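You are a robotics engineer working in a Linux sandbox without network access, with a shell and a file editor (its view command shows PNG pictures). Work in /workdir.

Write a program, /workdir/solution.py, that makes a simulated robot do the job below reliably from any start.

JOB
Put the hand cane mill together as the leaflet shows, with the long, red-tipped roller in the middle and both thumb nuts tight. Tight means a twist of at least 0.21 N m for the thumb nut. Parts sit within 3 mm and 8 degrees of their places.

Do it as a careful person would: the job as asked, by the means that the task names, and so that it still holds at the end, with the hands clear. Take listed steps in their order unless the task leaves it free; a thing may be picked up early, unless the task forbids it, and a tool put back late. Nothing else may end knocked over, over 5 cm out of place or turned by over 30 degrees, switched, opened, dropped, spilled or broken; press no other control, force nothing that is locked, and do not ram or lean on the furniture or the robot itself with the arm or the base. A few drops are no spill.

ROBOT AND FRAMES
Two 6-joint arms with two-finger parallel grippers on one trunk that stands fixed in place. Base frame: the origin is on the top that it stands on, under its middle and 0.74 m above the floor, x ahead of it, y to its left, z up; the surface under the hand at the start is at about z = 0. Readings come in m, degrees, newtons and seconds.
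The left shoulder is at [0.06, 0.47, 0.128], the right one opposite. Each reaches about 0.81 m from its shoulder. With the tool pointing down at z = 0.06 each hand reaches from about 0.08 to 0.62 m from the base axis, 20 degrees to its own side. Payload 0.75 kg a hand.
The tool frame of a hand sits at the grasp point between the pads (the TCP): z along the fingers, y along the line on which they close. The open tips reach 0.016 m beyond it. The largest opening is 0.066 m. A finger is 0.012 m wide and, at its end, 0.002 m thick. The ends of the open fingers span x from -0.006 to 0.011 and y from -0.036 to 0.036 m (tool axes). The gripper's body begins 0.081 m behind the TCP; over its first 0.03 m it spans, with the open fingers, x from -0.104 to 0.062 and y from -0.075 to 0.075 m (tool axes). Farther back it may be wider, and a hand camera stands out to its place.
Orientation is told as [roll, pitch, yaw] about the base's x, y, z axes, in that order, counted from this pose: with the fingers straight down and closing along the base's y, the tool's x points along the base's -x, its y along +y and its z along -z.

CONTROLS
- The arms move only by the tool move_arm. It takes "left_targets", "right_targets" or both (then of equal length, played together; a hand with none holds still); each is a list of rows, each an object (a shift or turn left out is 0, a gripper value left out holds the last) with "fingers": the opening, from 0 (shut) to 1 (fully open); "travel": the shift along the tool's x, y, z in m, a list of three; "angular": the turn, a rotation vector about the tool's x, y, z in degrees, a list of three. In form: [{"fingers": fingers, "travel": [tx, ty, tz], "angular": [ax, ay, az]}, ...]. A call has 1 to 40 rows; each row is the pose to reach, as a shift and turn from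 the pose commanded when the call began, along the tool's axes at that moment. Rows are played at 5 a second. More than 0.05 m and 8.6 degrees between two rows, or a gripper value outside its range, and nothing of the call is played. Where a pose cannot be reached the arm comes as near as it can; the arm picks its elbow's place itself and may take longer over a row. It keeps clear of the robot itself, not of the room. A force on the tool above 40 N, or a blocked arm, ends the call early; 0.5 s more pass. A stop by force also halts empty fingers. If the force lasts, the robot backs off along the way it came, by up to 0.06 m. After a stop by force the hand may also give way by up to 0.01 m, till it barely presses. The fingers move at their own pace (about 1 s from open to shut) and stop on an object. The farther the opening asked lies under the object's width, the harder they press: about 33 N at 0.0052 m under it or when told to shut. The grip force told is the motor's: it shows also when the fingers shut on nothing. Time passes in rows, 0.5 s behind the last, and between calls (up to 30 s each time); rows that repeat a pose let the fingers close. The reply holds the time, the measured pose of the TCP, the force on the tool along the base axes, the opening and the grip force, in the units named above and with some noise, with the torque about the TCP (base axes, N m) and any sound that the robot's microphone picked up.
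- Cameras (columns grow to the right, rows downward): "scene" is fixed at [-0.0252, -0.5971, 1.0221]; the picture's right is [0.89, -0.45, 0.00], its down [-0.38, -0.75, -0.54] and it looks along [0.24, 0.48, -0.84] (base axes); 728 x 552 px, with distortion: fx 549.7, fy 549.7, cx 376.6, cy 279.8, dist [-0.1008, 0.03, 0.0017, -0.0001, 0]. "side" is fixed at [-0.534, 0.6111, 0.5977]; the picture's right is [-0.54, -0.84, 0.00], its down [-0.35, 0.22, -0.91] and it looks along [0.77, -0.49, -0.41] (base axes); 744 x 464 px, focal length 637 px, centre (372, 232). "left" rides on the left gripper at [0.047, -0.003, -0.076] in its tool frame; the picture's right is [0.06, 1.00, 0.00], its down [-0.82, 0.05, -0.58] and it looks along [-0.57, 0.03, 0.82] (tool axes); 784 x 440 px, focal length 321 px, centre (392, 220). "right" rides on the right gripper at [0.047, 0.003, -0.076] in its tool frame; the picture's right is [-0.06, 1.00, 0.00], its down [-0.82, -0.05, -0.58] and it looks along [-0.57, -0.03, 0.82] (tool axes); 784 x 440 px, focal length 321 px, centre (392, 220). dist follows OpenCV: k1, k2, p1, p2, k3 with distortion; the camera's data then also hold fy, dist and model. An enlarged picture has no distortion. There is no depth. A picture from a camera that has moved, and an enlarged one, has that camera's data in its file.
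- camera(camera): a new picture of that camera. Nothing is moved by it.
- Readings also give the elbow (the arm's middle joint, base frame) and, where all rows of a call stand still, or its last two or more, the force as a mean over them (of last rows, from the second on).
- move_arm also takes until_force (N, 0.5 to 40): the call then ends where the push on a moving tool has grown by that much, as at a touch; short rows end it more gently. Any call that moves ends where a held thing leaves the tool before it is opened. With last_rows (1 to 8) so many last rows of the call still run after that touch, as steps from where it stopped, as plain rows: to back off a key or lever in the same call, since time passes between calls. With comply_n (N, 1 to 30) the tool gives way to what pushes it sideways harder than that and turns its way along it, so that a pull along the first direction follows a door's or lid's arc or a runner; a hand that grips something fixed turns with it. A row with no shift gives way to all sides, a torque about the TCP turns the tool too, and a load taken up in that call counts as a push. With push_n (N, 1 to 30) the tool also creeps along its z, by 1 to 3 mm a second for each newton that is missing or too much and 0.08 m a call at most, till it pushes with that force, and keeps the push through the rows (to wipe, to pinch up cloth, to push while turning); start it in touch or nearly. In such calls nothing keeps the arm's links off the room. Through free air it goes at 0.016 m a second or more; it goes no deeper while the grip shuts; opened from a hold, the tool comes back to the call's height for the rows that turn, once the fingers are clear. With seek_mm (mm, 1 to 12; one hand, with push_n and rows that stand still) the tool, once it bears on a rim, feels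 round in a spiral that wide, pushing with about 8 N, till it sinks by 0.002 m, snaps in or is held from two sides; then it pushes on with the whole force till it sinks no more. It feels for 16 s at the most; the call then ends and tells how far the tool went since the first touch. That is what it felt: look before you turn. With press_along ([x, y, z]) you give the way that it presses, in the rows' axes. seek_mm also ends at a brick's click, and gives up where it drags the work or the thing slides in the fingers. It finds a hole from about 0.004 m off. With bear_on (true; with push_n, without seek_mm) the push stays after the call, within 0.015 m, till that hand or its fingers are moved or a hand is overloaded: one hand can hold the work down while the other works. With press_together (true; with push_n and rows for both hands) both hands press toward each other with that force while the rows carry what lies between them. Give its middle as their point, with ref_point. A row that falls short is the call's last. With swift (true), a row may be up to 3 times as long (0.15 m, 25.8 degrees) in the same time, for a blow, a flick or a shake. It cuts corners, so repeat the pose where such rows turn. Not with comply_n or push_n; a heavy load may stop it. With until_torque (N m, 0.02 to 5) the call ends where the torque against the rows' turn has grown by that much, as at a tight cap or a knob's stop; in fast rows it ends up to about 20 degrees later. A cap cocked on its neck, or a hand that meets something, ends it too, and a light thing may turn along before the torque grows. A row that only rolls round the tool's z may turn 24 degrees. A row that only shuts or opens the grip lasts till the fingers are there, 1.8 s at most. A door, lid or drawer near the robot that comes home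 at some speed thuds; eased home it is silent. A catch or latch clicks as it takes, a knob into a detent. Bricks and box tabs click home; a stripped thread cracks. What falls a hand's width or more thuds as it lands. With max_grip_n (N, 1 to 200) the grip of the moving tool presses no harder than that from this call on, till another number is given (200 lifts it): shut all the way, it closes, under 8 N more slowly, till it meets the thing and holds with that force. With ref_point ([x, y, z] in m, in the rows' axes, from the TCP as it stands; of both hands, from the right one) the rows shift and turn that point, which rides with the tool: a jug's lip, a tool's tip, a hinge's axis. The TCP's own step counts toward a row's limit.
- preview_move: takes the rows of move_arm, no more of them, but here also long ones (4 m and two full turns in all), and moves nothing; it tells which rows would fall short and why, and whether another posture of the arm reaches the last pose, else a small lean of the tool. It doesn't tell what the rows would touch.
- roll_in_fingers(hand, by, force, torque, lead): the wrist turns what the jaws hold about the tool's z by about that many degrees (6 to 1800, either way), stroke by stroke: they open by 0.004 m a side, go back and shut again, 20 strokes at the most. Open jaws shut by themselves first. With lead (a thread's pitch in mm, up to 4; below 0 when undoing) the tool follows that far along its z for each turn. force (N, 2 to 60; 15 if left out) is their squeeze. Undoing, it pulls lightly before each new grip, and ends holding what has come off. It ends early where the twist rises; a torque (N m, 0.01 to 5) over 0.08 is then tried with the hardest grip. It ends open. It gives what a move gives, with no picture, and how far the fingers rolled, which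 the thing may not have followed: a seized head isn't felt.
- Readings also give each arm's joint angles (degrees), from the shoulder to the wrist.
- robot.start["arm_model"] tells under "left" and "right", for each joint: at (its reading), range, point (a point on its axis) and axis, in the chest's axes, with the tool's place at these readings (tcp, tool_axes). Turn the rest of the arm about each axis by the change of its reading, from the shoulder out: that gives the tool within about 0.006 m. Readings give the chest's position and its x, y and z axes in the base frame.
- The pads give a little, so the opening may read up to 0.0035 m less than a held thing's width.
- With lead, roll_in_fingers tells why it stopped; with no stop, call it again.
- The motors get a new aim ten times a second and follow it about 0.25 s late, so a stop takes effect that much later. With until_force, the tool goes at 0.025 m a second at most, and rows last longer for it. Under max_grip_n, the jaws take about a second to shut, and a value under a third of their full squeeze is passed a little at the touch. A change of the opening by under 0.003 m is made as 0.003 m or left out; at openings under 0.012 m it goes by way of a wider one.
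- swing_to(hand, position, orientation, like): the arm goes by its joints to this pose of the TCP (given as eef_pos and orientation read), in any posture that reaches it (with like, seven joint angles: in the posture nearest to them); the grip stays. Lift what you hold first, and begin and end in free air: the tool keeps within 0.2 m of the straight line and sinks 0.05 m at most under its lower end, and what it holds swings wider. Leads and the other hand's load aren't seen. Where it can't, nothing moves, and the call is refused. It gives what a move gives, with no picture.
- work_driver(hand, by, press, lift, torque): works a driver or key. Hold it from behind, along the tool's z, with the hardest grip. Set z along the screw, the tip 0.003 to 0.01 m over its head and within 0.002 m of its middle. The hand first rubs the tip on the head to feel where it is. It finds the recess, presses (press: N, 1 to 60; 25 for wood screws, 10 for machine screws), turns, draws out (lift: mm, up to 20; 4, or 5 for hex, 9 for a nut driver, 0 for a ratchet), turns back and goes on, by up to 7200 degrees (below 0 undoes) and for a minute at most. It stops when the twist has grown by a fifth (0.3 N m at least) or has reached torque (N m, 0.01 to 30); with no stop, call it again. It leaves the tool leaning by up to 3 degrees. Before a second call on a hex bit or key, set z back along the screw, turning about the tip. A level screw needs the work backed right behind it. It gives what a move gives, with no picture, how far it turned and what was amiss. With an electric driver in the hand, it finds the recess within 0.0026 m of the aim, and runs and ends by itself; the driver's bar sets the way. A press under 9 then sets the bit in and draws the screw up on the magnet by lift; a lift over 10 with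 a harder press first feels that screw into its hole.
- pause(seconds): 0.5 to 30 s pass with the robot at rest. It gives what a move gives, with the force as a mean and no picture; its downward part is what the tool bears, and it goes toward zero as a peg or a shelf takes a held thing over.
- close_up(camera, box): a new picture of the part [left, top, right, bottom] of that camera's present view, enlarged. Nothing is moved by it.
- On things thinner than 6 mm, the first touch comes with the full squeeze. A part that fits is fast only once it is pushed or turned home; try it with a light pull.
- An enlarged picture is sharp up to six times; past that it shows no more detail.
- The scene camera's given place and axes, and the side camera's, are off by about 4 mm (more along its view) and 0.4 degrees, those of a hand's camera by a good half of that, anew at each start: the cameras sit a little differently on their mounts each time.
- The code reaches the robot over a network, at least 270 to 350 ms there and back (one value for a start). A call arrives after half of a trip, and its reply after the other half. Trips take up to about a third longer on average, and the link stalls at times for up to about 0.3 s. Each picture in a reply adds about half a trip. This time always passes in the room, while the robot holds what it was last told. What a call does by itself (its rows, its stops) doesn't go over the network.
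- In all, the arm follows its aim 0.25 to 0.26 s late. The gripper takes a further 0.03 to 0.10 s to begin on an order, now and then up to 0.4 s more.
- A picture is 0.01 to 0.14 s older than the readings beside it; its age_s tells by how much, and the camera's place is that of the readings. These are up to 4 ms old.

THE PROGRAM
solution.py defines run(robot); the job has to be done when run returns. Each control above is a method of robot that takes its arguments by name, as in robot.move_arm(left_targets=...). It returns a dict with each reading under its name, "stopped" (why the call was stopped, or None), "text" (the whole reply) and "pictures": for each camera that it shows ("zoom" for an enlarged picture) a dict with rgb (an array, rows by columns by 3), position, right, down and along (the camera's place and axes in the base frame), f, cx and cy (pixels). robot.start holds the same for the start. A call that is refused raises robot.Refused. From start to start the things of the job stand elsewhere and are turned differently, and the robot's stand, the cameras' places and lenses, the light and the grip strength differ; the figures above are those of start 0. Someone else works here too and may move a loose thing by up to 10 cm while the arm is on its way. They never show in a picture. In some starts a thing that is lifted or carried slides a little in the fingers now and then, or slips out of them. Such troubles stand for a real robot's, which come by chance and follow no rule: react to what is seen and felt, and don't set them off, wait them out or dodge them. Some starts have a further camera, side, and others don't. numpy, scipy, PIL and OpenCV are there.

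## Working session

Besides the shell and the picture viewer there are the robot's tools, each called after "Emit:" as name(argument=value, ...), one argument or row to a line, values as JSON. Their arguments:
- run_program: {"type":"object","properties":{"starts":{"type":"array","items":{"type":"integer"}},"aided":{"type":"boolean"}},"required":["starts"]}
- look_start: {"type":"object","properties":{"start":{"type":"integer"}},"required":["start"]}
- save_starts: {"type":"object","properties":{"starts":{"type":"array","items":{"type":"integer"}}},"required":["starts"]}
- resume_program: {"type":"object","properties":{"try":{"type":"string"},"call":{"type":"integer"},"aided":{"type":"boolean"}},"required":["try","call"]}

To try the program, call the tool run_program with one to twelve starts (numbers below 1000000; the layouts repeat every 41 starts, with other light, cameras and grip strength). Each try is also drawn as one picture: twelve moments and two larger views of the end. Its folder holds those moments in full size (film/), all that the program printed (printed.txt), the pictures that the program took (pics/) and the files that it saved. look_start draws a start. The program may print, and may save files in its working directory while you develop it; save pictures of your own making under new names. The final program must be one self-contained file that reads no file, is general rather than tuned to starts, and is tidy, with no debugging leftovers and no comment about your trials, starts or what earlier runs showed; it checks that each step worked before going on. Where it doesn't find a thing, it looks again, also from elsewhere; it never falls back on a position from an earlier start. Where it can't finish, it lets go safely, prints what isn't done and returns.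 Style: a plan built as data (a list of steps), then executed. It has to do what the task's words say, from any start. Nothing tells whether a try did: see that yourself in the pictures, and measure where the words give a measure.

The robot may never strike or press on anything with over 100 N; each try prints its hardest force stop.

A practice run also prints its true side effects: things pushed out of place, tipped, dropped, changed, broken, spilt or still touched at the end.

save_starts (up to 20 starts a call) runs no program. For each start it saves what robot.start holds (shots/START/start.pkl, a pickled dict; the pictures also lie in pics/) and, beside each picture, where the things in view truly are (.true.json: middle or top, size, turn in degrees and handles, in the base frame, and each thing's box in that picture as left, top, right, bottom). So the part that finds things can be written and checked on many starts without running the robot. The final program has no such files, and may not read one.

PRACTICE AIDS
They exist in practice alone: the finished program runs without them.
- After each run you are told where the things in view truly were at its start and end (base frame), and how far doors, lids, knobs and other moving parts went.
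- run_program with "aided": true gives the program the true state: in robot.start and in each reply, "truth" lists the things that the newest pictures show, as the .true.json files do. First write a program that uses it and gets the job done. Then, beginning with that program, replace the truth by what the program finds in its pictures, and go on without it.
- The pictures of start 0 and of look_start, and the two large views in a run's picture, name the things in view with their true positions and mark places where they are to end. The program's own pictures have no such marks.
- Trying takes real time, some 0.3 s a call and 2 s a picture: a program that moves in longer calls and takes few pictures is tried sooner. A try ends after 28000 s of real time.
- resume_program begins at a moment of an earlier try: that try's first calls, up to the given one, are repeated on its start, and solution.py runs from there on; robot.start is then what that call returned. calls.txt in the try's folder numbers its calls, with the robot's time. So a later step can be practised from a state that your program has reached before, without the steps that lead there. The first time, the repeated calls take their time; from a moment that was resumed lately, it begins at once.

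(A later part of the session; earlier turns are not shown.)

Emit:
run_program(
  starts=[3,17],
  aided=true,
)

```text
start 3: the program ran to its end; ended at 478 s after 317 calls; force stops 0; side effects: none; picture: runs/012_start3/film.png
truly, at the start (base frame, m): bronze bush middle [0.337, 0.299, 0.009], turned -28.0 degrees; short roller middle [0.51, 0.262, 0.064], turned -41.0 degrees; gear middle [0.114, -0.116, 0.011], turned -138.0 degrees; bronze bush middle [0.1, -0.031, 0.009], turned 95.0 degrees; long roller middle [0.29, 0.158, 0.075], turned 177.0 degrees; gear middle [0.382, -0.231, 0.011], turned -100.0 degrees; bronze bush middle [0.191, 0.099, 0.009], turned 44.0 degrees; short roller middle [0.277, 0.445, 0.064], turned 122.0 degrees; gear middle [0.187, -0.405, 0.011], turned -5.0 degrees; spacer tube middle [0.425, 0.175, 0.062], turned -90.0 degrees; spacer tube middle [0.425, 0.125, 0.062], turned -90.0 degrees; bridge plate middle [0.434, -0.048, 0.006], turned -79.0 degrees; crank middle [0.194, -0.053, 0.037], turned 77.0 degrees; thumb nut middle [0.197, -0.198, 0.009], turned -109.0 degrees; thumb nut middle [0.46, -0.384, 0.009], turned -144.0 degrees; draining block middle [0.425, 0.265, 0.02], turned -90.0 degrees
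truly, at the end (base frame, m): bronze bush middle [0.337, 0.299, 0.009], turned -28.0 degrees; short roller middle [0.51, 0.262, 0.064], turned -41.0 degrees; gear middle [0.114, -0.116, 0.011], turned -138.0 degrees; bronze bush middle [0.1, -0.031, 0.009], turned 95.0 degrees; long roller middle [0.29, 0.158, 0.075], turned 177.0 degrees; gear middle [0.382, -0.231, 0.011], turned -100.0 degrees; bronze bush middle [0.191, 0.099, 0.009], turned 44.0 degrees; short roller middle [0.277, 0.445, 0.064], turned 122.0 degrees; gear middle [0.187, -0.405, 0.011], turned -5.0 degrees; spacer tube middle [0.425, 0.175, 0.062], turned -90.0 degrees; spacer tube middle [0.425, 0.125, 0.062], turned -90.0 degrees; bridge plate middle [0.434, -0.048, 0.006], turned -79.0 degrees; crank middle [0.194, -0.053, 0.037], turned 77.0 degrees; thumb nut middle [0.197, -0.198, 0.009], turned -109.0 degrees; thumb nut middle [0.46, -0.384, 0.009], turned -144.0 degrees; draining block middle [0.425, 0.265, 0.02], turned -90.0 degrees
ort by 0.006 m and 137.0 degrees; another posture of the arm reaches the last pose)
, 33, 34, 35 (row 24: joint 6 at its end (1 is at the shoulder); short by 0.002 m and 151.0 degrees; another posture of the arm reaches the last pose)
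, 25, 26, 27 (row 24: joint 6 at its end (1 is at the shoulder); short by 0.006 m and 167.0 degrees; another posture of the arm reaches the last pose)
: row 24, 25 (row 24: joint 6 at its end (1 is at the shoulder); short by 0.008 m and 108.0 degrees; another posture of the arm reaches the last pose)
w 26, 27, 28 (row 26: joint 6 at its end (1 is at the shoulder); short by 0.003 m and 166.0 degrees; another posture of the arm reaches the last pose)
, 31, 32, 33 (row 23: joint 6 at its end (1 is at the shoulder); short by 0.004 m and 177.0 degrees; another posture of the arm reaches the last pose)
, 28, 29, 30 (row 23: joint 6 at its end (1 is at the shoulder); short by 0.002 m and 152.0 degrees; another posture of the arm reaches the last pose)
, 34, 35, 36 (row 24: joint 6 at its end (1 is at the shoulder); short by 0.001 m and 126.0 degrees; another posture of the arm reaches the last pose)
5, 26, 27, 28 (row 24: joint 6 at its end (1 is at the shoulder); short by 0.003 m and 83.0 degrees; another posture of the arm reaches the last pose)
t: row 24, 25 (row 24: joint 6 at its end (1 is at the shoulder); short by 0.001 m and 30.0 degrees; another posture of the arm reaches the last pose)
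ow 24, 25, 26 (row 24: joint 6 at its end (1 is at the shoulder); short by 0.002 m and 75.0 degrees; another posture of the arm reaches the last pose)
ort: row 24, 25 (row 24: joint 6 at its end (1 is at the shoulder); short by 0.0 m and 41.0 degrees; another posture of the arm reaches the last pose)
, 26, 27, 28 (row 24: joint 6 at its end (1 is at the shoulder); short by 0.003 m and 130.0 degrees; another posture of the arm reaches the last pose)
, 30, 31, 32 (row 24: joint 6 at its end (1 is at the shoulder); short by 0.002 m and 133.0 degrees; another posture of the arm reaches the last pose)
: row 24, 25 (row 24: joint 6 at its end (1 is at the shoulder); short by 0.002 m and 137.0 degrees; another posture of the arm reaches the last pose)
t: row 24, 25 (row 24: joint 6 at its end (1 is at the shoulder); short by 0.002 m and 41.0 degrees; another posture of the arm reaches the last pose)
: row 25, 26 (row 25: joint 6 at its end (1 is at the shoulder); short by 0.002 m and 104.0 degrees; another posture of the arm reaches the last pose)

start 17: the program ran to its end; ended at 472 s after 310 calls; force stops 0; side effects: none; picture: runs/012_start17/film.png
truly, at the start (base frame, m): bronze bush middle [0.172, -0.025, 0.009], turned 117.0 degrees; short roller middle [0.528, 0.267, 0.064], turned 76.0 degrees; gear middle [0.165, 0.101, 0.011], turned 80.0 degrees; bronze bush middle [0.157, 0.27, 0.009], turned -91.0 degrees; long roller middle [0.281, 0.313, 0.075], turned 7.0 degrees; gear middle [0.402, -0.426, 0.011], turned -26.0 degrees; bronze bush middle [0.337, 0.472, 0.009], turned -73.0 degrees; short roller middle [0.549, 0.417, 0.064], turned 173.0 degrees; gear middle [0.218, -0.336, 0.011], turned -121.0 degrees; spacer tube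 middle [0.425, 0.175, 0.062], turned -90.0 degrees; spacer tube middle [0.425, 0.125, 0.062], turned -90.0 degrees; bridge plate middle [0.421, -0.046, 0.006], turned -95.0 degrees; crank middle [0.381, -0.279, 0.037], turned 1.0 degrees; thumb nut middle [0.14, -0.173, 0.009], turned 165.0 degrees; thumb nut middle [0.109, -0.328, 0.009], turned -114.0 degrees; draining block middle [0.425, 0.265, 0.02], turned -90.0 degrees
truly, at the end (base frame, m): bronze bush middle [0.172, -0.025, 0.009], turned 117.0 degrees; short roller middle [0.528, 0.267, 0.064], turned 76.0 degrees; gear middle [0.165, 0.101, 0.011], turned 80.0 degrees; bronze bush middle [0.157, 0.27, 0.009], turned -91.0 degrees; long roller middle [0.281, 0.313, 0.075], turned 7.0 degrees; gear middle [0.402, -0.426, 0.011], turned -26.0 degrees; bronze bush middle [0.337, 0.472, 0.009], turned -73.0 degrees; short roller middle [0.549, 0.417, 0.064], turned 173.0 degrees; gear middle [0.218, -0.336, 0.011], turned -121.0 degrees; spacer tube middle [0.425, 0.175, 0.062], turned -90.0 degrees; spacer tube middle [0.425, 0.125, 0.062], turned -90.0 degrees; bridge plate middle [0.421, -0.046, 0.006], turned -95.0 degrees; crank middle [0.381, -0.279, 0.037], turned 1.0 degrees; thumb nut middle [0.14, -0.173, 0.009], turned 165.0 degrees; thumb nut middle [0.109, -0.328, 0.009], turned -114.0 degrees; draining block middle [0.425, 0.265, 0.02], turned -90.0 degrees
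, 26, 27, 28 (row 24: joint 6 at its end (1 is at the shoulder); short by 0.003 m and 165.0 degrees; another posture of the arm reaches the last pose)
, 34, 35, 36 (row 24: joint 6 at its end (1 is at the shoulder); short by 0.003 m and 171.0 degrees; another posture of the arm reaches the last pose)
: row 24, 25 (row 24: joint 6 at its end (1 is at the shoulder); short by 0.003 m and 111.0 degrees; another posture of the arm reaches the last pose)
, 25, 26, 27 (row 24: joint 6 at its end (1 is at the shoulder); short by 0.006 m and 137.0 degrees; another posture of the arm reaches the last pose)
ow 24, 25, 26 (row 24: joint 6 at its end (1 is at the shoulder); short by 0.003 m and 99.0 degrees; another posture of the arm reaches the last pose)
t: row 24, 25 (row 24: joint 6 at its end (1 is at the shoulder); short by 0.004 m and 66.0 degrees; another posture of the arm reaches the last pose)
, 34, 35, 36 (row 24: joint 6 at its end (1 is at the shoulder); short by 0.001 m and 126.0 degrees; another posture of the arm reaches the last pose)
5, 26, 27, 28 (row 24: joint 6 at its end (1 is at the shoulder); short by 0.004 m and 83.0 degrees; another posture of the arm reaches the last pose)
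t: row 24, 25 (row 24: joint 6 at its end (1 is at the shoulder); short by 0.001 m and 30.0 degrees; another posture of the arm reaches the last pose)
ow 24, 25, 26 (row 24: joint 6 at its end (1 is at the shoulder); short by 0.002 m and 75.0 degrees; another posture of the arm reaches the last pose)
ort: row 24, 25 (row 24: joint 6 at its end (1 is at the shoulder); short by 0.0 m and 41.0 degrees; another posture of the arm reaches the last pose)
, 26, 27, 28 (row 24: joint 6 at its end (1 is at the shoulder); short by 0.002 m and 130.0 degrees; another posture of the arm reaches the last pose)
, 30, 31, 32 (row 24: joint 6 at its end (1 is at the shoulder); short by 0.002 m and 133.0 degrees; another posture of the arm reaches the last pose)
: row 24, 25 (row 24: joint 6 at its end (1 is at the shoulder); short by 0.003 m and 137.0 degrees; another posture of the arm reaches the last pose)
t: row 24, 25 (row 24: joint 6 at its end (1 is at the shoulder); short by 0.002 m and 41.0 degrees; another posture of the arm reaches the last pose)
: row 25, 26 (row 25: joint 6 at its end (1 is at the shoulder); short by 0.002 m and 104.0 degrees; another posture of the arm reaches the last pose)
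```

```bash
cd /workdir; ls; wc -l *.py
```

```text
__pycache__
geo.py
geo2.py
geo3.py
geom.json
lib.py
montage.py
pics
runs
shapes.py
shots
solution.py
start0
t1.py
tmp
vis.py
   41 geo.py
   59 geo2.py
    6 geo3.py
   97 lib.py
   12 montage.py
   42 shapes.py
   28 solution.py
   14 t1.py
  124 vis.py
  423 total
```

```bash
cd /workdir; cat lib.py; cat vis.py; cat shapes.py; cat geom.json
```

```text
import numpy as np, cv2, pickle, math, time
from scipy.spatial.transform import Rotation as Rot
R0=np.diag([-1.,1,-1])
def rv(v): return Rot.from_rotvec(v).as_matrix()
def logR(R): return Rot.from_matrix(R).as_rotvec()
def rpy2R(o): return Rot.from_euler('xyz',o,degrees=True).as_matrix()@R0
def R2rpy(R): return Rot.from_matrix(R@R0).as_euler('xyz',degrees=True)
def T(R=None,p=None):
    M=np.eye(4)
    if R is not None: M[:3,:3]=R
    if p is not None: M[:3,3]=p
    return M
def inv(M): return T(M[:3,:3].T,-M[:3,:3].T@M[:3,3])
def Rx(a): return rv([a,0,0])
def Ry(a): return rv([0,a,0])
def Rz(a): return rv([0,0,a])
SG={'left':-1,'right':1}
def fk(hand,q):
    """q: 6 joints in rad"""
    s=SG[hand]
    M=T(Rz(s*q[0]),[0.06,-s*0.47,0.128])@T(Ry(q[1]))
    M=M@T(Ry(q[2]-np.pi/2),[0.06,0,0.3])@T(Rx(s*q[3]),[0.3,0,0])@T(Ry(q[4]))@T(Rx(s*q[5]),[0.2,0,0])
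    return M@T(np.array([[0,0,1.],[0,1,0],[-1,0,0]]))
def q6(r,hand):
    a=r[hand+'_joint angles']; return np.radians([a[0],a[1],a[3],a[4],a[5],a[6]])
def pose(r,hand): return T(rpy2R(r[hand+'_orientation']),r[hand+'_eef_pos'])
def campose(p): return T(np.column_stack([p['right'],p['down'],p['along']]),p['position'])
class Rec:
    def __init__(s,robot):
        s.r=robot; s.log=[('start',{},s.strip(robot.start))]; s.last=robot.start; s.Refused=robot.Refused; s.start=robot.start
    def strip(s,r):
        d=dict(r); d['pictures']={c:{k:(v if k!='rgb' else cv2.imencode('.png',v)[1].tobytes()) for k,v in p.items()} for c,p in r.get('pictures',{}).items()}
        return d
    def __getattr__(s,n):
        def f(**k):
            r=getattr(s.r,n)(**k); s.log.append((n,k,s.strip(r)))
            if 'left_eef_pos' in r: s.last=r
            return r
        return f
    def save(s): pickle.dump(s.log,open('log.pkl','wb'))
def load(path):
    L=pickle.load(open(path+'/log.pkl','rb'))
    for n,k,r in L:
        for p in r['pictures'].values(): p['rgb']=cv2.imdecode(np.frombuffer(p['rgb'],np.uint8),1)
    return L
def rows_to(C,G,step=0.03,ang=6,fingers=None):
    D=inv(C)@G; v=np.degrees(logR(D[:3,:3])); t=D[:3,3]
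    n=int(max(1,math.ceil(np.linalg.norm(t)/step),math.ceil(np.linalg.norm(v)/ang)))
    rows=[{'travel':[float(x) for x in t*i/n],'angular':[float(x) for x in v*i/n]} for i in range(1,n+1)]
    if fingers is not None:
        for r in rows: r['fingers']=fingers
    return rows
RT=np.array([[0,0,1.],[0,1,0],[-1,0,0]])
LIM=np.radians([[-175,175],[-104,70],[2,178],[-175,175],[-105,126],[-175,175]])
def ik_all(hand,M):
    s=SG[hand]; w=M[:3,3]-0.2*M[:3,2]-np.array([0.06,-s*0.47,0.128])
    a=math.atan2(w[1],w[0]); r=math.hypot(w[0],w[1]); d=math.hypot(r,w[2]); L1=math.hypot(0.06,0.3); L2=0.3
    if d>L1+L2-1e-4 or d<0.02: return []
    al=math.acos((L1*L1+d*d-L2*L2)/(2*L1*d)); be=math.acos((L1*L1+L2*L2-d*d)/(2*L1*L2)); off=math.atan2(0.06,0.3)
    q1=math.atan2(r,w[2])-al-off; q2=np.pi-be+off
    Rw=(Rz(a)@Ry(q1+q2-np.pi/2)).T@M[:3,:3]@RT.T
    out=[]
    for sg in (1,-1):
        q4=sg*math.acos(np.clip(Rw[0,0],-1,1)); q3=math.atan2(sg*Rw[1,0],-sg*Rw[2,0]); q5=math.atan2(sg*Rw[0,1],sg*Rw[0,2])
        out.append(np.array([s*a,q1,q2,s*q3,q4,s*q5]))
    return out
def ik(hand,M,like=None):
    S=ik_all(hand,M)
    if not S: return None
    if like is None: return S[0]
    return min(S,key=lambda q:np.abs(q-like).sum())
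def proj(p,X):
    Xc=(np.asarray(X,float)-p['position'])@np.column_stack([p['right'],p['down'],p['along']])
    x=Xc[...,0]/Xc[...,2]; y=Xc[...,1]/Xc[...,2]
    if 'dist' in p:
        k1,k2,p1,p2,k3=p['dist']; r2=x*x+y*y; f=1+k1*r2+k2*r2**2+k3*r2**3
        x,y=x*f+2*p1*x*y+p2*(r2+2*x*x), y*f+p1*(r2+2*y*y)+2*p2*x*y
    return np.stack([p['cx']+p['f']*x,p['cy']+p.get('fy',p['f'])*y],-1)
def camT(hand):
    s=SG[hand]; R=np.array([[-s*0.0605,-0.816,-0.575],[0.998,-s*0.0495,-s*0.0348],[0,-0.576,0.8175]]); U,_,V=np.linalg.svd(R)
    return T(U@V,[0.047,s*0.003,-0.076])
def jrows(hand,C,G,q0=None):
    qa=ik(hand,C,q0); qb=ik(hand,G,qa)
    assert qb is not None and (qb>LIM[:,0]).all() and (qb<LIM[:,1]).all(), (G,qb)
    for n in range(1,200):
        P=[fk(hand,qa+(qb-qa)*i/n) for i in range(n+1)]
        if all(np.linalg.norm(a[:3,3]-b[:3,3])<0.035 and np.linalg.norm(logR(a[:3,:3].T@b[:3,:3]))<np.radians(8) for a,b in zip(P,P[1:])): return P[1:]
def play(R,hand,C,P,fingers=None,**kw):
    while P:
        Q=P[:20]; P=P[20:]; rows=[]
        for G in Q:
            D=inv(C)@G; rows.append({'travel':[float(x) for x in D[:3,3]],'angular':[float(x) for x in np.degrees(logR(D[:3,:3]))]})
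            if fingers is not None: rows[-1]['fingers']=fingers
        r=R.move_arm(**{hand+'_targets':rows},**kw); C=Q[-1]
        if r['stopped']: print('STOP',r['stopped'])
    return C,r
def toolR(yaw,tilt=0): return Rz(np.radians(yaw))@Ry(-np.radians(tilt))@R0
import math, numpy as np, cv2
from scipy.spatial import ConvexHull
def turn(v): return cv2.Rodrigues(np.asarray(v,float))[0]
def rotvec(R):
    from scipy.spatial.transform import Rotation
    return Rotation.from_matrix(R[:3,:3]).as_rotvec()
def frame(R=np.eye(3),p=(0,0,0)):
    M=np.eye(4); M[:3,:3]=R; M[:3,3]=p; return M
def inverse(M): return frame(M[:3,:3].T,-M[:3,:3].T@M[:3,3])
def apply(M,X): return np.asarray(X,float)@M[:3,:3].T+M[:3,3]
def nudge(M,d): return frame(turn(d[3:])@M[:3,:3],M[:3,3]+d[:3])
def gap(A,B): return np.r_[A[:3,3]-B[:3,3],rotvec(A[:3,:3]@B[:3,:3].T)]
def flat(x,y,z=0,yaw=0): return frame(turn([0,0,math.radians(yaw)]),[x,y,z])
def ngon(r,n,at=(0,0),phase=0):
    a=np.radians(phase)+np.arange(n)*2*np.pi/n
    return np.c_[np.cos(a),np.sin(a)]*np.reshape(r,(-1,1))+at
STEP=0.75
class Shape:
    def __init__(s): s.P=np.zeros((0,3)); s.D=np.zeros((0,3)); s.W=np.zeros(0); s.walls=[]; s.solids=[]; s.corners=[]
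    def add(s,P,D,w):
        s.P=np.r_[s.P,P]; s.D=np.r_[s.D,D]; s.W=np.r_[s.W,np.full(len(P),w)]; return s
    def line(s,a,b,w=1):
        a,b=np.asarray(a,float),np.asarray(b,float); L=np.linalg.norm(b-a); n=max(1,int(L/STEP+.137))
        return s.add(a+np.outer((np.arange(n)+.5)/n,b-a),np.tile((b-a)/L,(n,1)),w)
    def loop(s,xy,z,w=1):
        for a,b in zip(xy,np.roll(xy,-1,0)): s.line([*a,z],[*b,z],w)
        return s
    def ring(s,r,z,at=(0,0),w=1):
        n=int(2*np.pi*r/STEP+.137); u=ngon(1,n)
        return s.add(np.c_[u*r+at,np.full(n,z)],np.c_[-u[:,1],u[:,0],np.zeros(n)],w)
    def hull(s,X):
        s.corners.append(np.asarray(X,float)); s.solids.append(np.unique(ConvexHull(X).equations.round(6),axis=0)); return s
    def prism(s,xy,z0,z1):
        if NOSOLID: return s
        return s.hull([[*p,z] for p in xy for z in (z0,z1)])
    def drum(s,r,z0,z1,at=(0,0),w=1):
        if w: s.walls.append((*at,r,z0,z1,w))
        return s.prism(ngon(r,16,at),z0,z1)
    def edges(s,eye):
        P,D,W=[s.P],[s.D],[s.W]
        for x,y,r,z0,z1,w in s.walls:
            v=eye[:2]-(x,y); d=np.hypot(*v); n=max(1,int((z1-z0)/STEP+.137))
            for side in (1,-1):
                a=math.atan2(v[1],v[0])+side*math.acos(min(1,r/d))
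                P.append(np.c_[np.full(n,x+r*math.cos(a)),np.full(n,y+r*math.sin(a)),z0+(np.arange(n)+.5)/n*(z1-z0)])
                D.append(np.tile([0,0,1.],(n,1))); W.append(np.full(n,w*(d>1.15*r)))
        return np.concatenate(P),np.concatenate(D),np.concatenate(W)
NOSOLID=False
def rect(x0,x1,y0,y1): return np.array([[x0,y0],[x1,y0],[x1,y1],[x0,y1]],float)
def hidden(eye,X,things,slack=0.3):
    out=np.zeros(len(X),bool)
    for shape,M in things:
        Mi=inverse(M); e=apply(Mi,eye); V=apply(Mi,X)-e; L=np.linalg.norm(V,axis=1)
        for E in shape.solids:
            a=E[:,:3]@e+E[:,3]+0.05; b=V@E[:,:3].T; b[np.abs(b)<1e-9]=1e-9; t=-a/b
            t0=np.where(b<0,t,0).max(1); t1=np.minimum(np.where(b>0,t,1).min(1),1)
            out|=(t1-t0)*L>slack
    return out
class Picture:
    def __init__(s,p):
        s.rgb=p['rgb']; s.f=p['f']; s.c=np.array([p['cx'],p['cy']])-0.5; s.h,s.w=s.rgb.shape[:2]
        U,_,V=np.linalg.svd(np.column_stack([p['right'],p['down'],p['along']])); s.read=frame(U@V,np.array(p['position'])*1000); s._g={}
        if 'dist' in p:
            K=np.array([[s.f,0,s.c[0]],[0,p['fy'],s.c[1]],[0,0,1]]); s.rgb=cv2.undistort(s.rgb,K,np.array(p['dist']))
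    def pixels(s,Xc): return s.c+s.f*Xc[...,:2]/np.maximum(Xc[...,2:],1e-3)
    def grad(s,blur):
        if blur not in s._g:
            I=cv2.GaussianBlur(np.sqrt(s.rgb.astype(np.float32)+8)*20,(0,0),blur)
            gx,gy=cv2.Scharr(I,-1,1,0,scale=1/32),cv2.Scharr(I,-1,0,1,scale=1/32)
            noise=float(np.median(np.sqrt((gx[::4,::4]**2+gy[::4,::4]**2).sum(2))))
            s._g[blur]=gx,gy,noise
        return s._g[blur]
def look_up(I,U): return cv2.remap(I,np.ascontiguousarray(U,np.float32),None,cv2.INTER_LINEAR)
def project(pic,cam,shape,M):
    P,D,W=shape.edges(apply(inverse(M),cam[:3,3])); A=inverse(cam)@M
    Xc=apply(A,P); U=pic.pixels(Xc); t=pic.pixels(Xc+0.01*D@A[:3,:3].T)-U; L=np.linalg.norm(t,axis=1)+1e-9
    return P,U,np.c_[-t[:,1],t[:,0]]/L[:,None],L*100*STEP,W,Xc
def visible(pic,cam,shape,M,things,spacing=4):
    P,U,N,L,W,Xc=project(pic,cam,shape,M)
    ok=(Xc[:,2]>20)&(U>3).all(1)&(U<(pic.w-4,pic.h-4)).all(1)&(W>0)
    k=np.floor(np.cumsum(np.minimum(L,spacing)*ok)/spacing+1e-6); i=np.flatnonzero(ok&(np.diff(k,prepend=0)>0))
    return i[~hidden(cam[:3,3],apply(M,P[i]),things)]
def snap(pic,U,N,reach,blur=1.0):
    """offset along N to the likeliest edge, and its weight"""
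    gx,gy,noise=pic.grad(blur); k=np.arange(-int(2*reach+2),int(2*reach+2)+.1,0.5)
    Tn=np.c_[N[:,1],-N[:,0]]; Q=U[:,None]+k[None,:,None]*N[:,None]; X=0;Y=0
    for o in (-1.5,0,1.5):
        X=X+look_up(gx,Q+o*Tn[:,None])/3; Y=Y+look_up(gy,Q+o*Tn[:,None])/3
    g=np.linalg.norm(X*N[:,:1,None]+Y*N[:,1:,None],axis=2); t=np.linalg.norm(X*Tn[:,:1,None]+Y*Tn[:,1:,None],axis=2)
    m=g[:,1:-1]; peak=(m>=g[:,:-2])&(m>g[:,2:]); e=np.maximum(m-1.5*t[:,1:-1]-0.3*noise,0); q=peak*e/(e+2*noise)
    j=np.argmax(q*np.exp(-0.5*(k[1:-1]/reach)**2),1); r=np.arange(len(U))
    a,b,c=g[r,j],g[r,j+1],g[r,j+2]
    return k[j+1]+0.25*np.clip((a-c)/np.minimum(a-2*b+c,-1e-6),-1,1),q[r,j]
def draw(pic,cam,things,occl=(),scale=1,only=None):
    im=cv2.resize(pic.rgb[...,::-1],None,fx=scale,fy=scale,interpolation=cv2.INTER_CUBIC)
    for sh,M in (only or things):
        i=visible(pic,cam,sh,M,list(things)+list(occl),4/scale); U=project(pic,cam,sh,M)[1][i]
        for u in (U+.5)*scale-.5: cv2.circle(im,(int(u[0]*16),int(u[1]*16)),12,(255,0,255),-1,cv2.LINE_AA,4)
    return im
def field(pic,scale):
    key=('field',scale)
    if key not in pic._g:
        I=np.sqrt(pic.rgb.astype(np.float32)+8)*20
        if scale>1: I=cv2.resize(cv2.GaussianBlur(I,(0,0),0.3*scale),None,fx=1/scale,fy=1/scale,interpolation=cv2.INTER_LINEAR)
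        I=cv2.GaussianBlur(I,(0,0),0.8); gx,gy=cv2.Scharr(I,-1,1,0,scale=1/32),cv2.Scharr(I,-1,0,1,scale=1/32)
        a,b,e=(gx*gx-gy*gy).sum(2),2*(gx*gy).sum(2),(gx*gx+gy*gy).sum(2)
        pic._g[key]=np.dstack([a,b])/(e+9*max(np.median(e),1.0))[...,None]
    return pic._g[key]
def sweep(pic,U,N,W,reach,scale):
    """score of the edge points for every whole shift up to reach px"""
    F=field(pic,scale); r=int(math.ceil(reach/scale)); V=np.round((U+.5)/scale-.5).astype(int); lo=V.min(0); hi=V.max(0)
    K=np.zeros((hi[1]-lo[1]+1,hi[0]-lo[0]+1,2),np.float32)
    np.add.at(K,(V[:,1]-lo[1],V[:,0]-lo[0]),np.c_[N[:,0]**2-N[:,1]**2,2*N[:,0]*N[:,1]]*W[:,None])
    F=cv2.copyMakeBorder(F,r+1,r+1,r+1,r+1,cv2.BORDER_CONSTANT)[lo[1]+1:hi[1]+2*r+2,lo[0]+1:hi[0]+2*r+2]
    S=cv2.matchTemplate(F,K,cv2.TM_CCORR)/W.sum(); _,best,_,at=cv2.minMaxLoc(S)
    return best,(np.array(at)-r)*scale
def finger_things(hand,tool,gapmm):
    out=[]
    for k in (1,-1):
        out.append((FINGER,tool@frame(np.diag([k,k,1.]),[0,k*gapmm/2,0])))
    return out
FINGER=Shape().hull([[k*x,y,z] for k in (1,-1) for x,y,z in ((7,-.5,17),(7,3,17),(27,-.5,-45),(27,24,-48),(27,-.5,-81),(27,29,-70))])
def cam_in_tool(hand):
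    import lib; C=lib.camT(hand).copy(); C[:3,3]*=1000; return C
from vis import *
G=dict(pitch=49.5,stud=105,fl_z=36,fl_t=5,fl_r=15,ch_r=8,bore_r=6.5,ch_d=1.5,boss_r=21,sb_r=15,sb_z=30,stud_r=4,stud_z=140,tip_r=3,
 tx=55,ty=137,rim_z=26,rim_w=5,floor_z=16,scr_y=147,scr_z=8,scr_r=4.5,tab_w=12,tab_y=158,tab_z=5,sp_w=16,sp_x=72,
 b_h=18,b_sr=10.5,pl_x=25,pl_y=125,pl_h=12,pl_R=11,pl_r=4.75,
 ro_r=24,ro_z0=14,ro_z1=83,ro_j=6.4,ro_z2=103,hex_r=6.4,hex_t=5.2,ro_s=128.5,ro_l=150.,
 tu_r=10,tu_h=79,tu_c=5.6,tu_b=4.5,g_h=22,g_t=12,g_hub=13,g_hex=6.5,g_ro=24.6,g_ri=22,n_ro=16,n_ri=14.3,n_h=17,n_b=4.3,
 c_r=15,c_h=18,c_hex=6.5,c_L=105,c_r2=13,c_h2=15,c_w=8,c_z0=3,c_z1=14,c_k=12,c_kz=73,bl_x=35,bl_y=165,bl_h=22,bl_r=7,bl_p=90,bl_0=-40)
try:
    import json; G.update(json.load(open('/workdir/geom.json')))
except FileNotFoundError: pass
class NS:
    def __init__(s,d): s.__dict__.update(d)
def flange(s,g,z,at=(0,0)):
    s.ring(g.fl_r,z,at).ring(g.ch_r,z,at).ring(g.bore_r,z-g.ch_d,at,.5).ring(g.fl_r,z-g.fl_t,at,.5).drum(g.fl_r,z-g.fl_t,z-g.ch_d-.1,at)
def make(G):
    g=NS(G); S={}
    s=S['mill']=Shape()
    for y in (-g.pitch,0,g.pitch):
        flange(s,g,g.fl_z,(0,y)); s.ring(g.boss_r,g.fl_z-g.fl_t,(0,y),.7).drum(g.boss_r,g.floor_z,g.fl_z-g.fl_t,(0,y),.5)
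    for k in (-1,1):
        at=(0,k*g.stud); s.ring(g.sb_r,g.sb_z,at,.7).drum(g.sb_r,g.floor_z,g.sb_z,at,.5).drum(g.stud_r,g.sb_z,g.stud_z-20,at).drum(g.stud_r,g.stud_z-20,g.stud_z-2,at,0).ring(g.tip_r,g.stud_z,at)
        s.ring(g.scr_r,g.scr_z,(0,k*g.scr_y))
        s.line([g.tab_w,k*(g.ty+2),g.tab_z],[g.tab_w,k*g.tab_y,g.tab_z],.3).line([-g.tab_w,k*(g.ty+2),g.tab_z],[-g.tab_w,k*g.tab_y,g.tab_z],.3).line([-g.tab_w,k*g.tab_y,g.tab_z],[g.tab_w,k*g.tab_y,g.tab_z],.3)
        s.prism(rect(-g.tx,g.tx,k*(g.ty-g.rim_w),k*g.ty),0,g.rim_z).prism(rect(k*(g.tx-g.rim_w),k*g.tx,-g.ty,g.ty),0,g.rim_z)
    s.loop(rect(-g.tx,g.tx,-g.ty,g.ty),g.rim_z,.3).loop(rect(-g.tx,g.tx,-g.ty,g.ty),1,.2).loop(rect(-g.tx+g.rim_w,g.tx-g.rim_w,-g.ty+g.rim_w,g.ty-g.rim_w),g.rim_z,.2)
    s.prism(rect(-g.tx,g.tx,-g.ty,g.ty),0,g.floor_z).prism(rect(-g.sp_x,-g.tx+g.rim_w+1,-g.sp_w,g.sp_w),8,g.rim_z+1)
    s=S['bronze bush']=Shape(); flange(s,g,g.b_h); s.drum(g.b_sr,0,g.b_h-g.fl_t).ring(g.b_sr,0,w=.5)
    s=S['bridge plate']=Shape(); R=rect(-g.pl_y,g.pl_y,-g.pl_x,g.pl_x); s.loop(R,g.pl_h).loop(R,0,.3).prism(R,0,g.pl_h)
    for y in (-g.pitch,0,g.pitch): s.ring(g.pl_R,g.pl_h,(y,0))
    for y in (-g.stud,g.stud): s.ring(g.pl_r,g.pl_h,(y,0))
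    for n,h in (('short roller',g.ro_s),('long roller',g.ro_l)):
        s=S[n]=Shape(); s.drum(g.ro_j,0,g.ro_z0).ring(g.ro_j,1,w=.5).drum(g.ro_r,g.ro_z0+1,g.ro_z1-1).ring(g.ro_r-.5,g.ro_z0+1).ring(g.ro_r-1,g.ro_z1).drum(g.ro_j,g.ro_z1,g.ro_z2).ring(g.ro_j,g.ro_z2,w=.5).ring(g.ro_j,g.ro_z1,w=.5)
        H=ngon(g.hex_r,6,phase=30); s.loop(ngon(g.hex_t,6,phase=30),h).loop(H,h-1.5).prism(H,g.ro_z2,h-1.5)
        for p in H: s.line([*p,g.ro_z2+1],[*p,h-1.5])
    s=S['spacer tube']=Shape(); s.drum(g.tu_r,0,g.tu_h-1.2).ring(g.tu_r,g.tu_h).ring(g.tu_c,g.tu_h).ring(g.tu_b,g.tu_h-1,w=.5).ring(g.tu_r,0)
    s=S['gear']=Shape(); s.ring(g.g_hub,g.g_h).drum(g.g_hub,g.g_t,g.g_h).loop(ngon(g.g_hex,6,phase=30),g.g_h).ring(g.g_hub,g.g_t,w=.5).drum(g.g_ri,0,g.g_t,w=0)
    s=S['thumb nut']=Shape(); a=np.arange(64)*np.pi/32; s.loop(ngon((g.n_ro+g.n_ri)/2+(g.n_ro-g.n_ri)/2*np.cos(8*a),64),g.n_h).ring(g.n_b,g.n_h,w=.3).drum(g.n_ri,0,g.n_h,w=0)
    s=S['crank']=Shape(); e=(g.c_L,0); s.ring(g.c_r,g.c_h).ring(g.c_r,0,w=.5).drum(g.c_r,0,g.c_h).loop(ngon(g.c_hex,6),g.c_h).ring(g.c_r2,g.c_h2,e).ring(g.c_r2,0,e,.5).drum(g.c_r2,0,g.c_h2,e).drum(g.c_k,g.c_h2+10,g.c_kz-12,e)
    for k in (-1,1): s.line([15,k*g.c_w,g.c_z1],[g.c_L-13,k*g.c_w,g.c_z1]).line([15,k*g.c_w,g.c_z0],[g.c_L-13,k*g.c_w,g.c_z0],.5)
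    s.prism(rect(10,g.c_L-10,-g.c_w,g.c_w),g.c_z0,g.c_z1)
    s=S['draining block']=Shape(); R=rect(-g.bl_y,g.bl_y,-g.bl_x,g.bl_x); s.loop(R,g.bl_h).loop(R,0,.3).prism(R,0,g.bl_h)
    return S
{"pitch": 49.48893587621151, "stud": 104.98058680120442, "fl_z": 35.92955547301363, "fl_t": 5.9846904722790475, "fl_r": 14.946492564518591, "ch_r": 8.63173809914687, "bore_r": 7.284565701627557, "ch_d": 1.2965809479659913, "boss_r": 20.962070131616056, "sb_r": 14.92273585633084, "sb_z": 29.62298589062348, "stud_r": 3.994392944418976, "stud_z": 139.23487056844968, "tip_r": 3.169591850004844, "tx": 54.39667338313849, "ty": 134.53269277670339, "rim_z": 26.371297262089957, "rim_w": 5.0789374876345175, "floor_z": 16.0, "scr_y": 147.16101261007157, "scr_z": 10.59688346392046, "scr_r": 4.65268036403979, "tab_w": 11.716124752758885, "tab_y": 156.78486269867676, "tab_z": 7.670981079539906, "sp_w": 16.0, "sp_x": 72.0, "b_h": 18.0, "b_sr": 10.017029890369967, "pl_x": 24.935283233373536, "pl_y": 124.86593523996336, "pl_h": 12.0, "pl_R": 10.847404801956296, "pl_r": 4.796854767900315, "ro_r": 23.834109815257047, "ro_z0": 15.325430577269701, "ro_z1": 84.06951118885064, "ro_j": 6.936456977597189, "ro_z2": 105.30927481594819, "hex_r": 6.544404118305738, "hex_t": 4.800851541808027, "ro_s": 128.158621451161, "ro_l": 148.58756003906956, "tu_r": 9.987108439700544, "tu_h": 79.0, "tu_c": 5.685026584422852, "tu_b": 4.411866971399678, "g_h": 22.0, "g_t": 12.02090055255541, "g_hub": 13.440698712738596, "g_hex": 7.026990379580325, "g_ro": 24.6, "g_ri": 22.0, "n_ro": 14.118438855277565, "n_ri": 15.948190882318148, "n_h": 16.938635956180775, "n_b": 3.820991499732676, "c_r": 14.909660931378834, "c_h": 18.058310624046214, "c_hex": 7.187057437553929, "c_L": 104.94609716791294, "c_r2": 12.844449338107502, "c_h2":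 15.480064970652906, "c_w": 8.468484897182018, "c_z0": 2.214822636028716, "c_z1": 14.311748370653133, "c_k": 11.395920265299635, "c_kz": 73.00000000005937, "bl_x": 35.01143702770536, "bl_y": 165.06484378628778, "bl_h": 21.62603802502553, "bl_r": 7.0, "bl_p": 90.0, "bl_0": -40.0}
```

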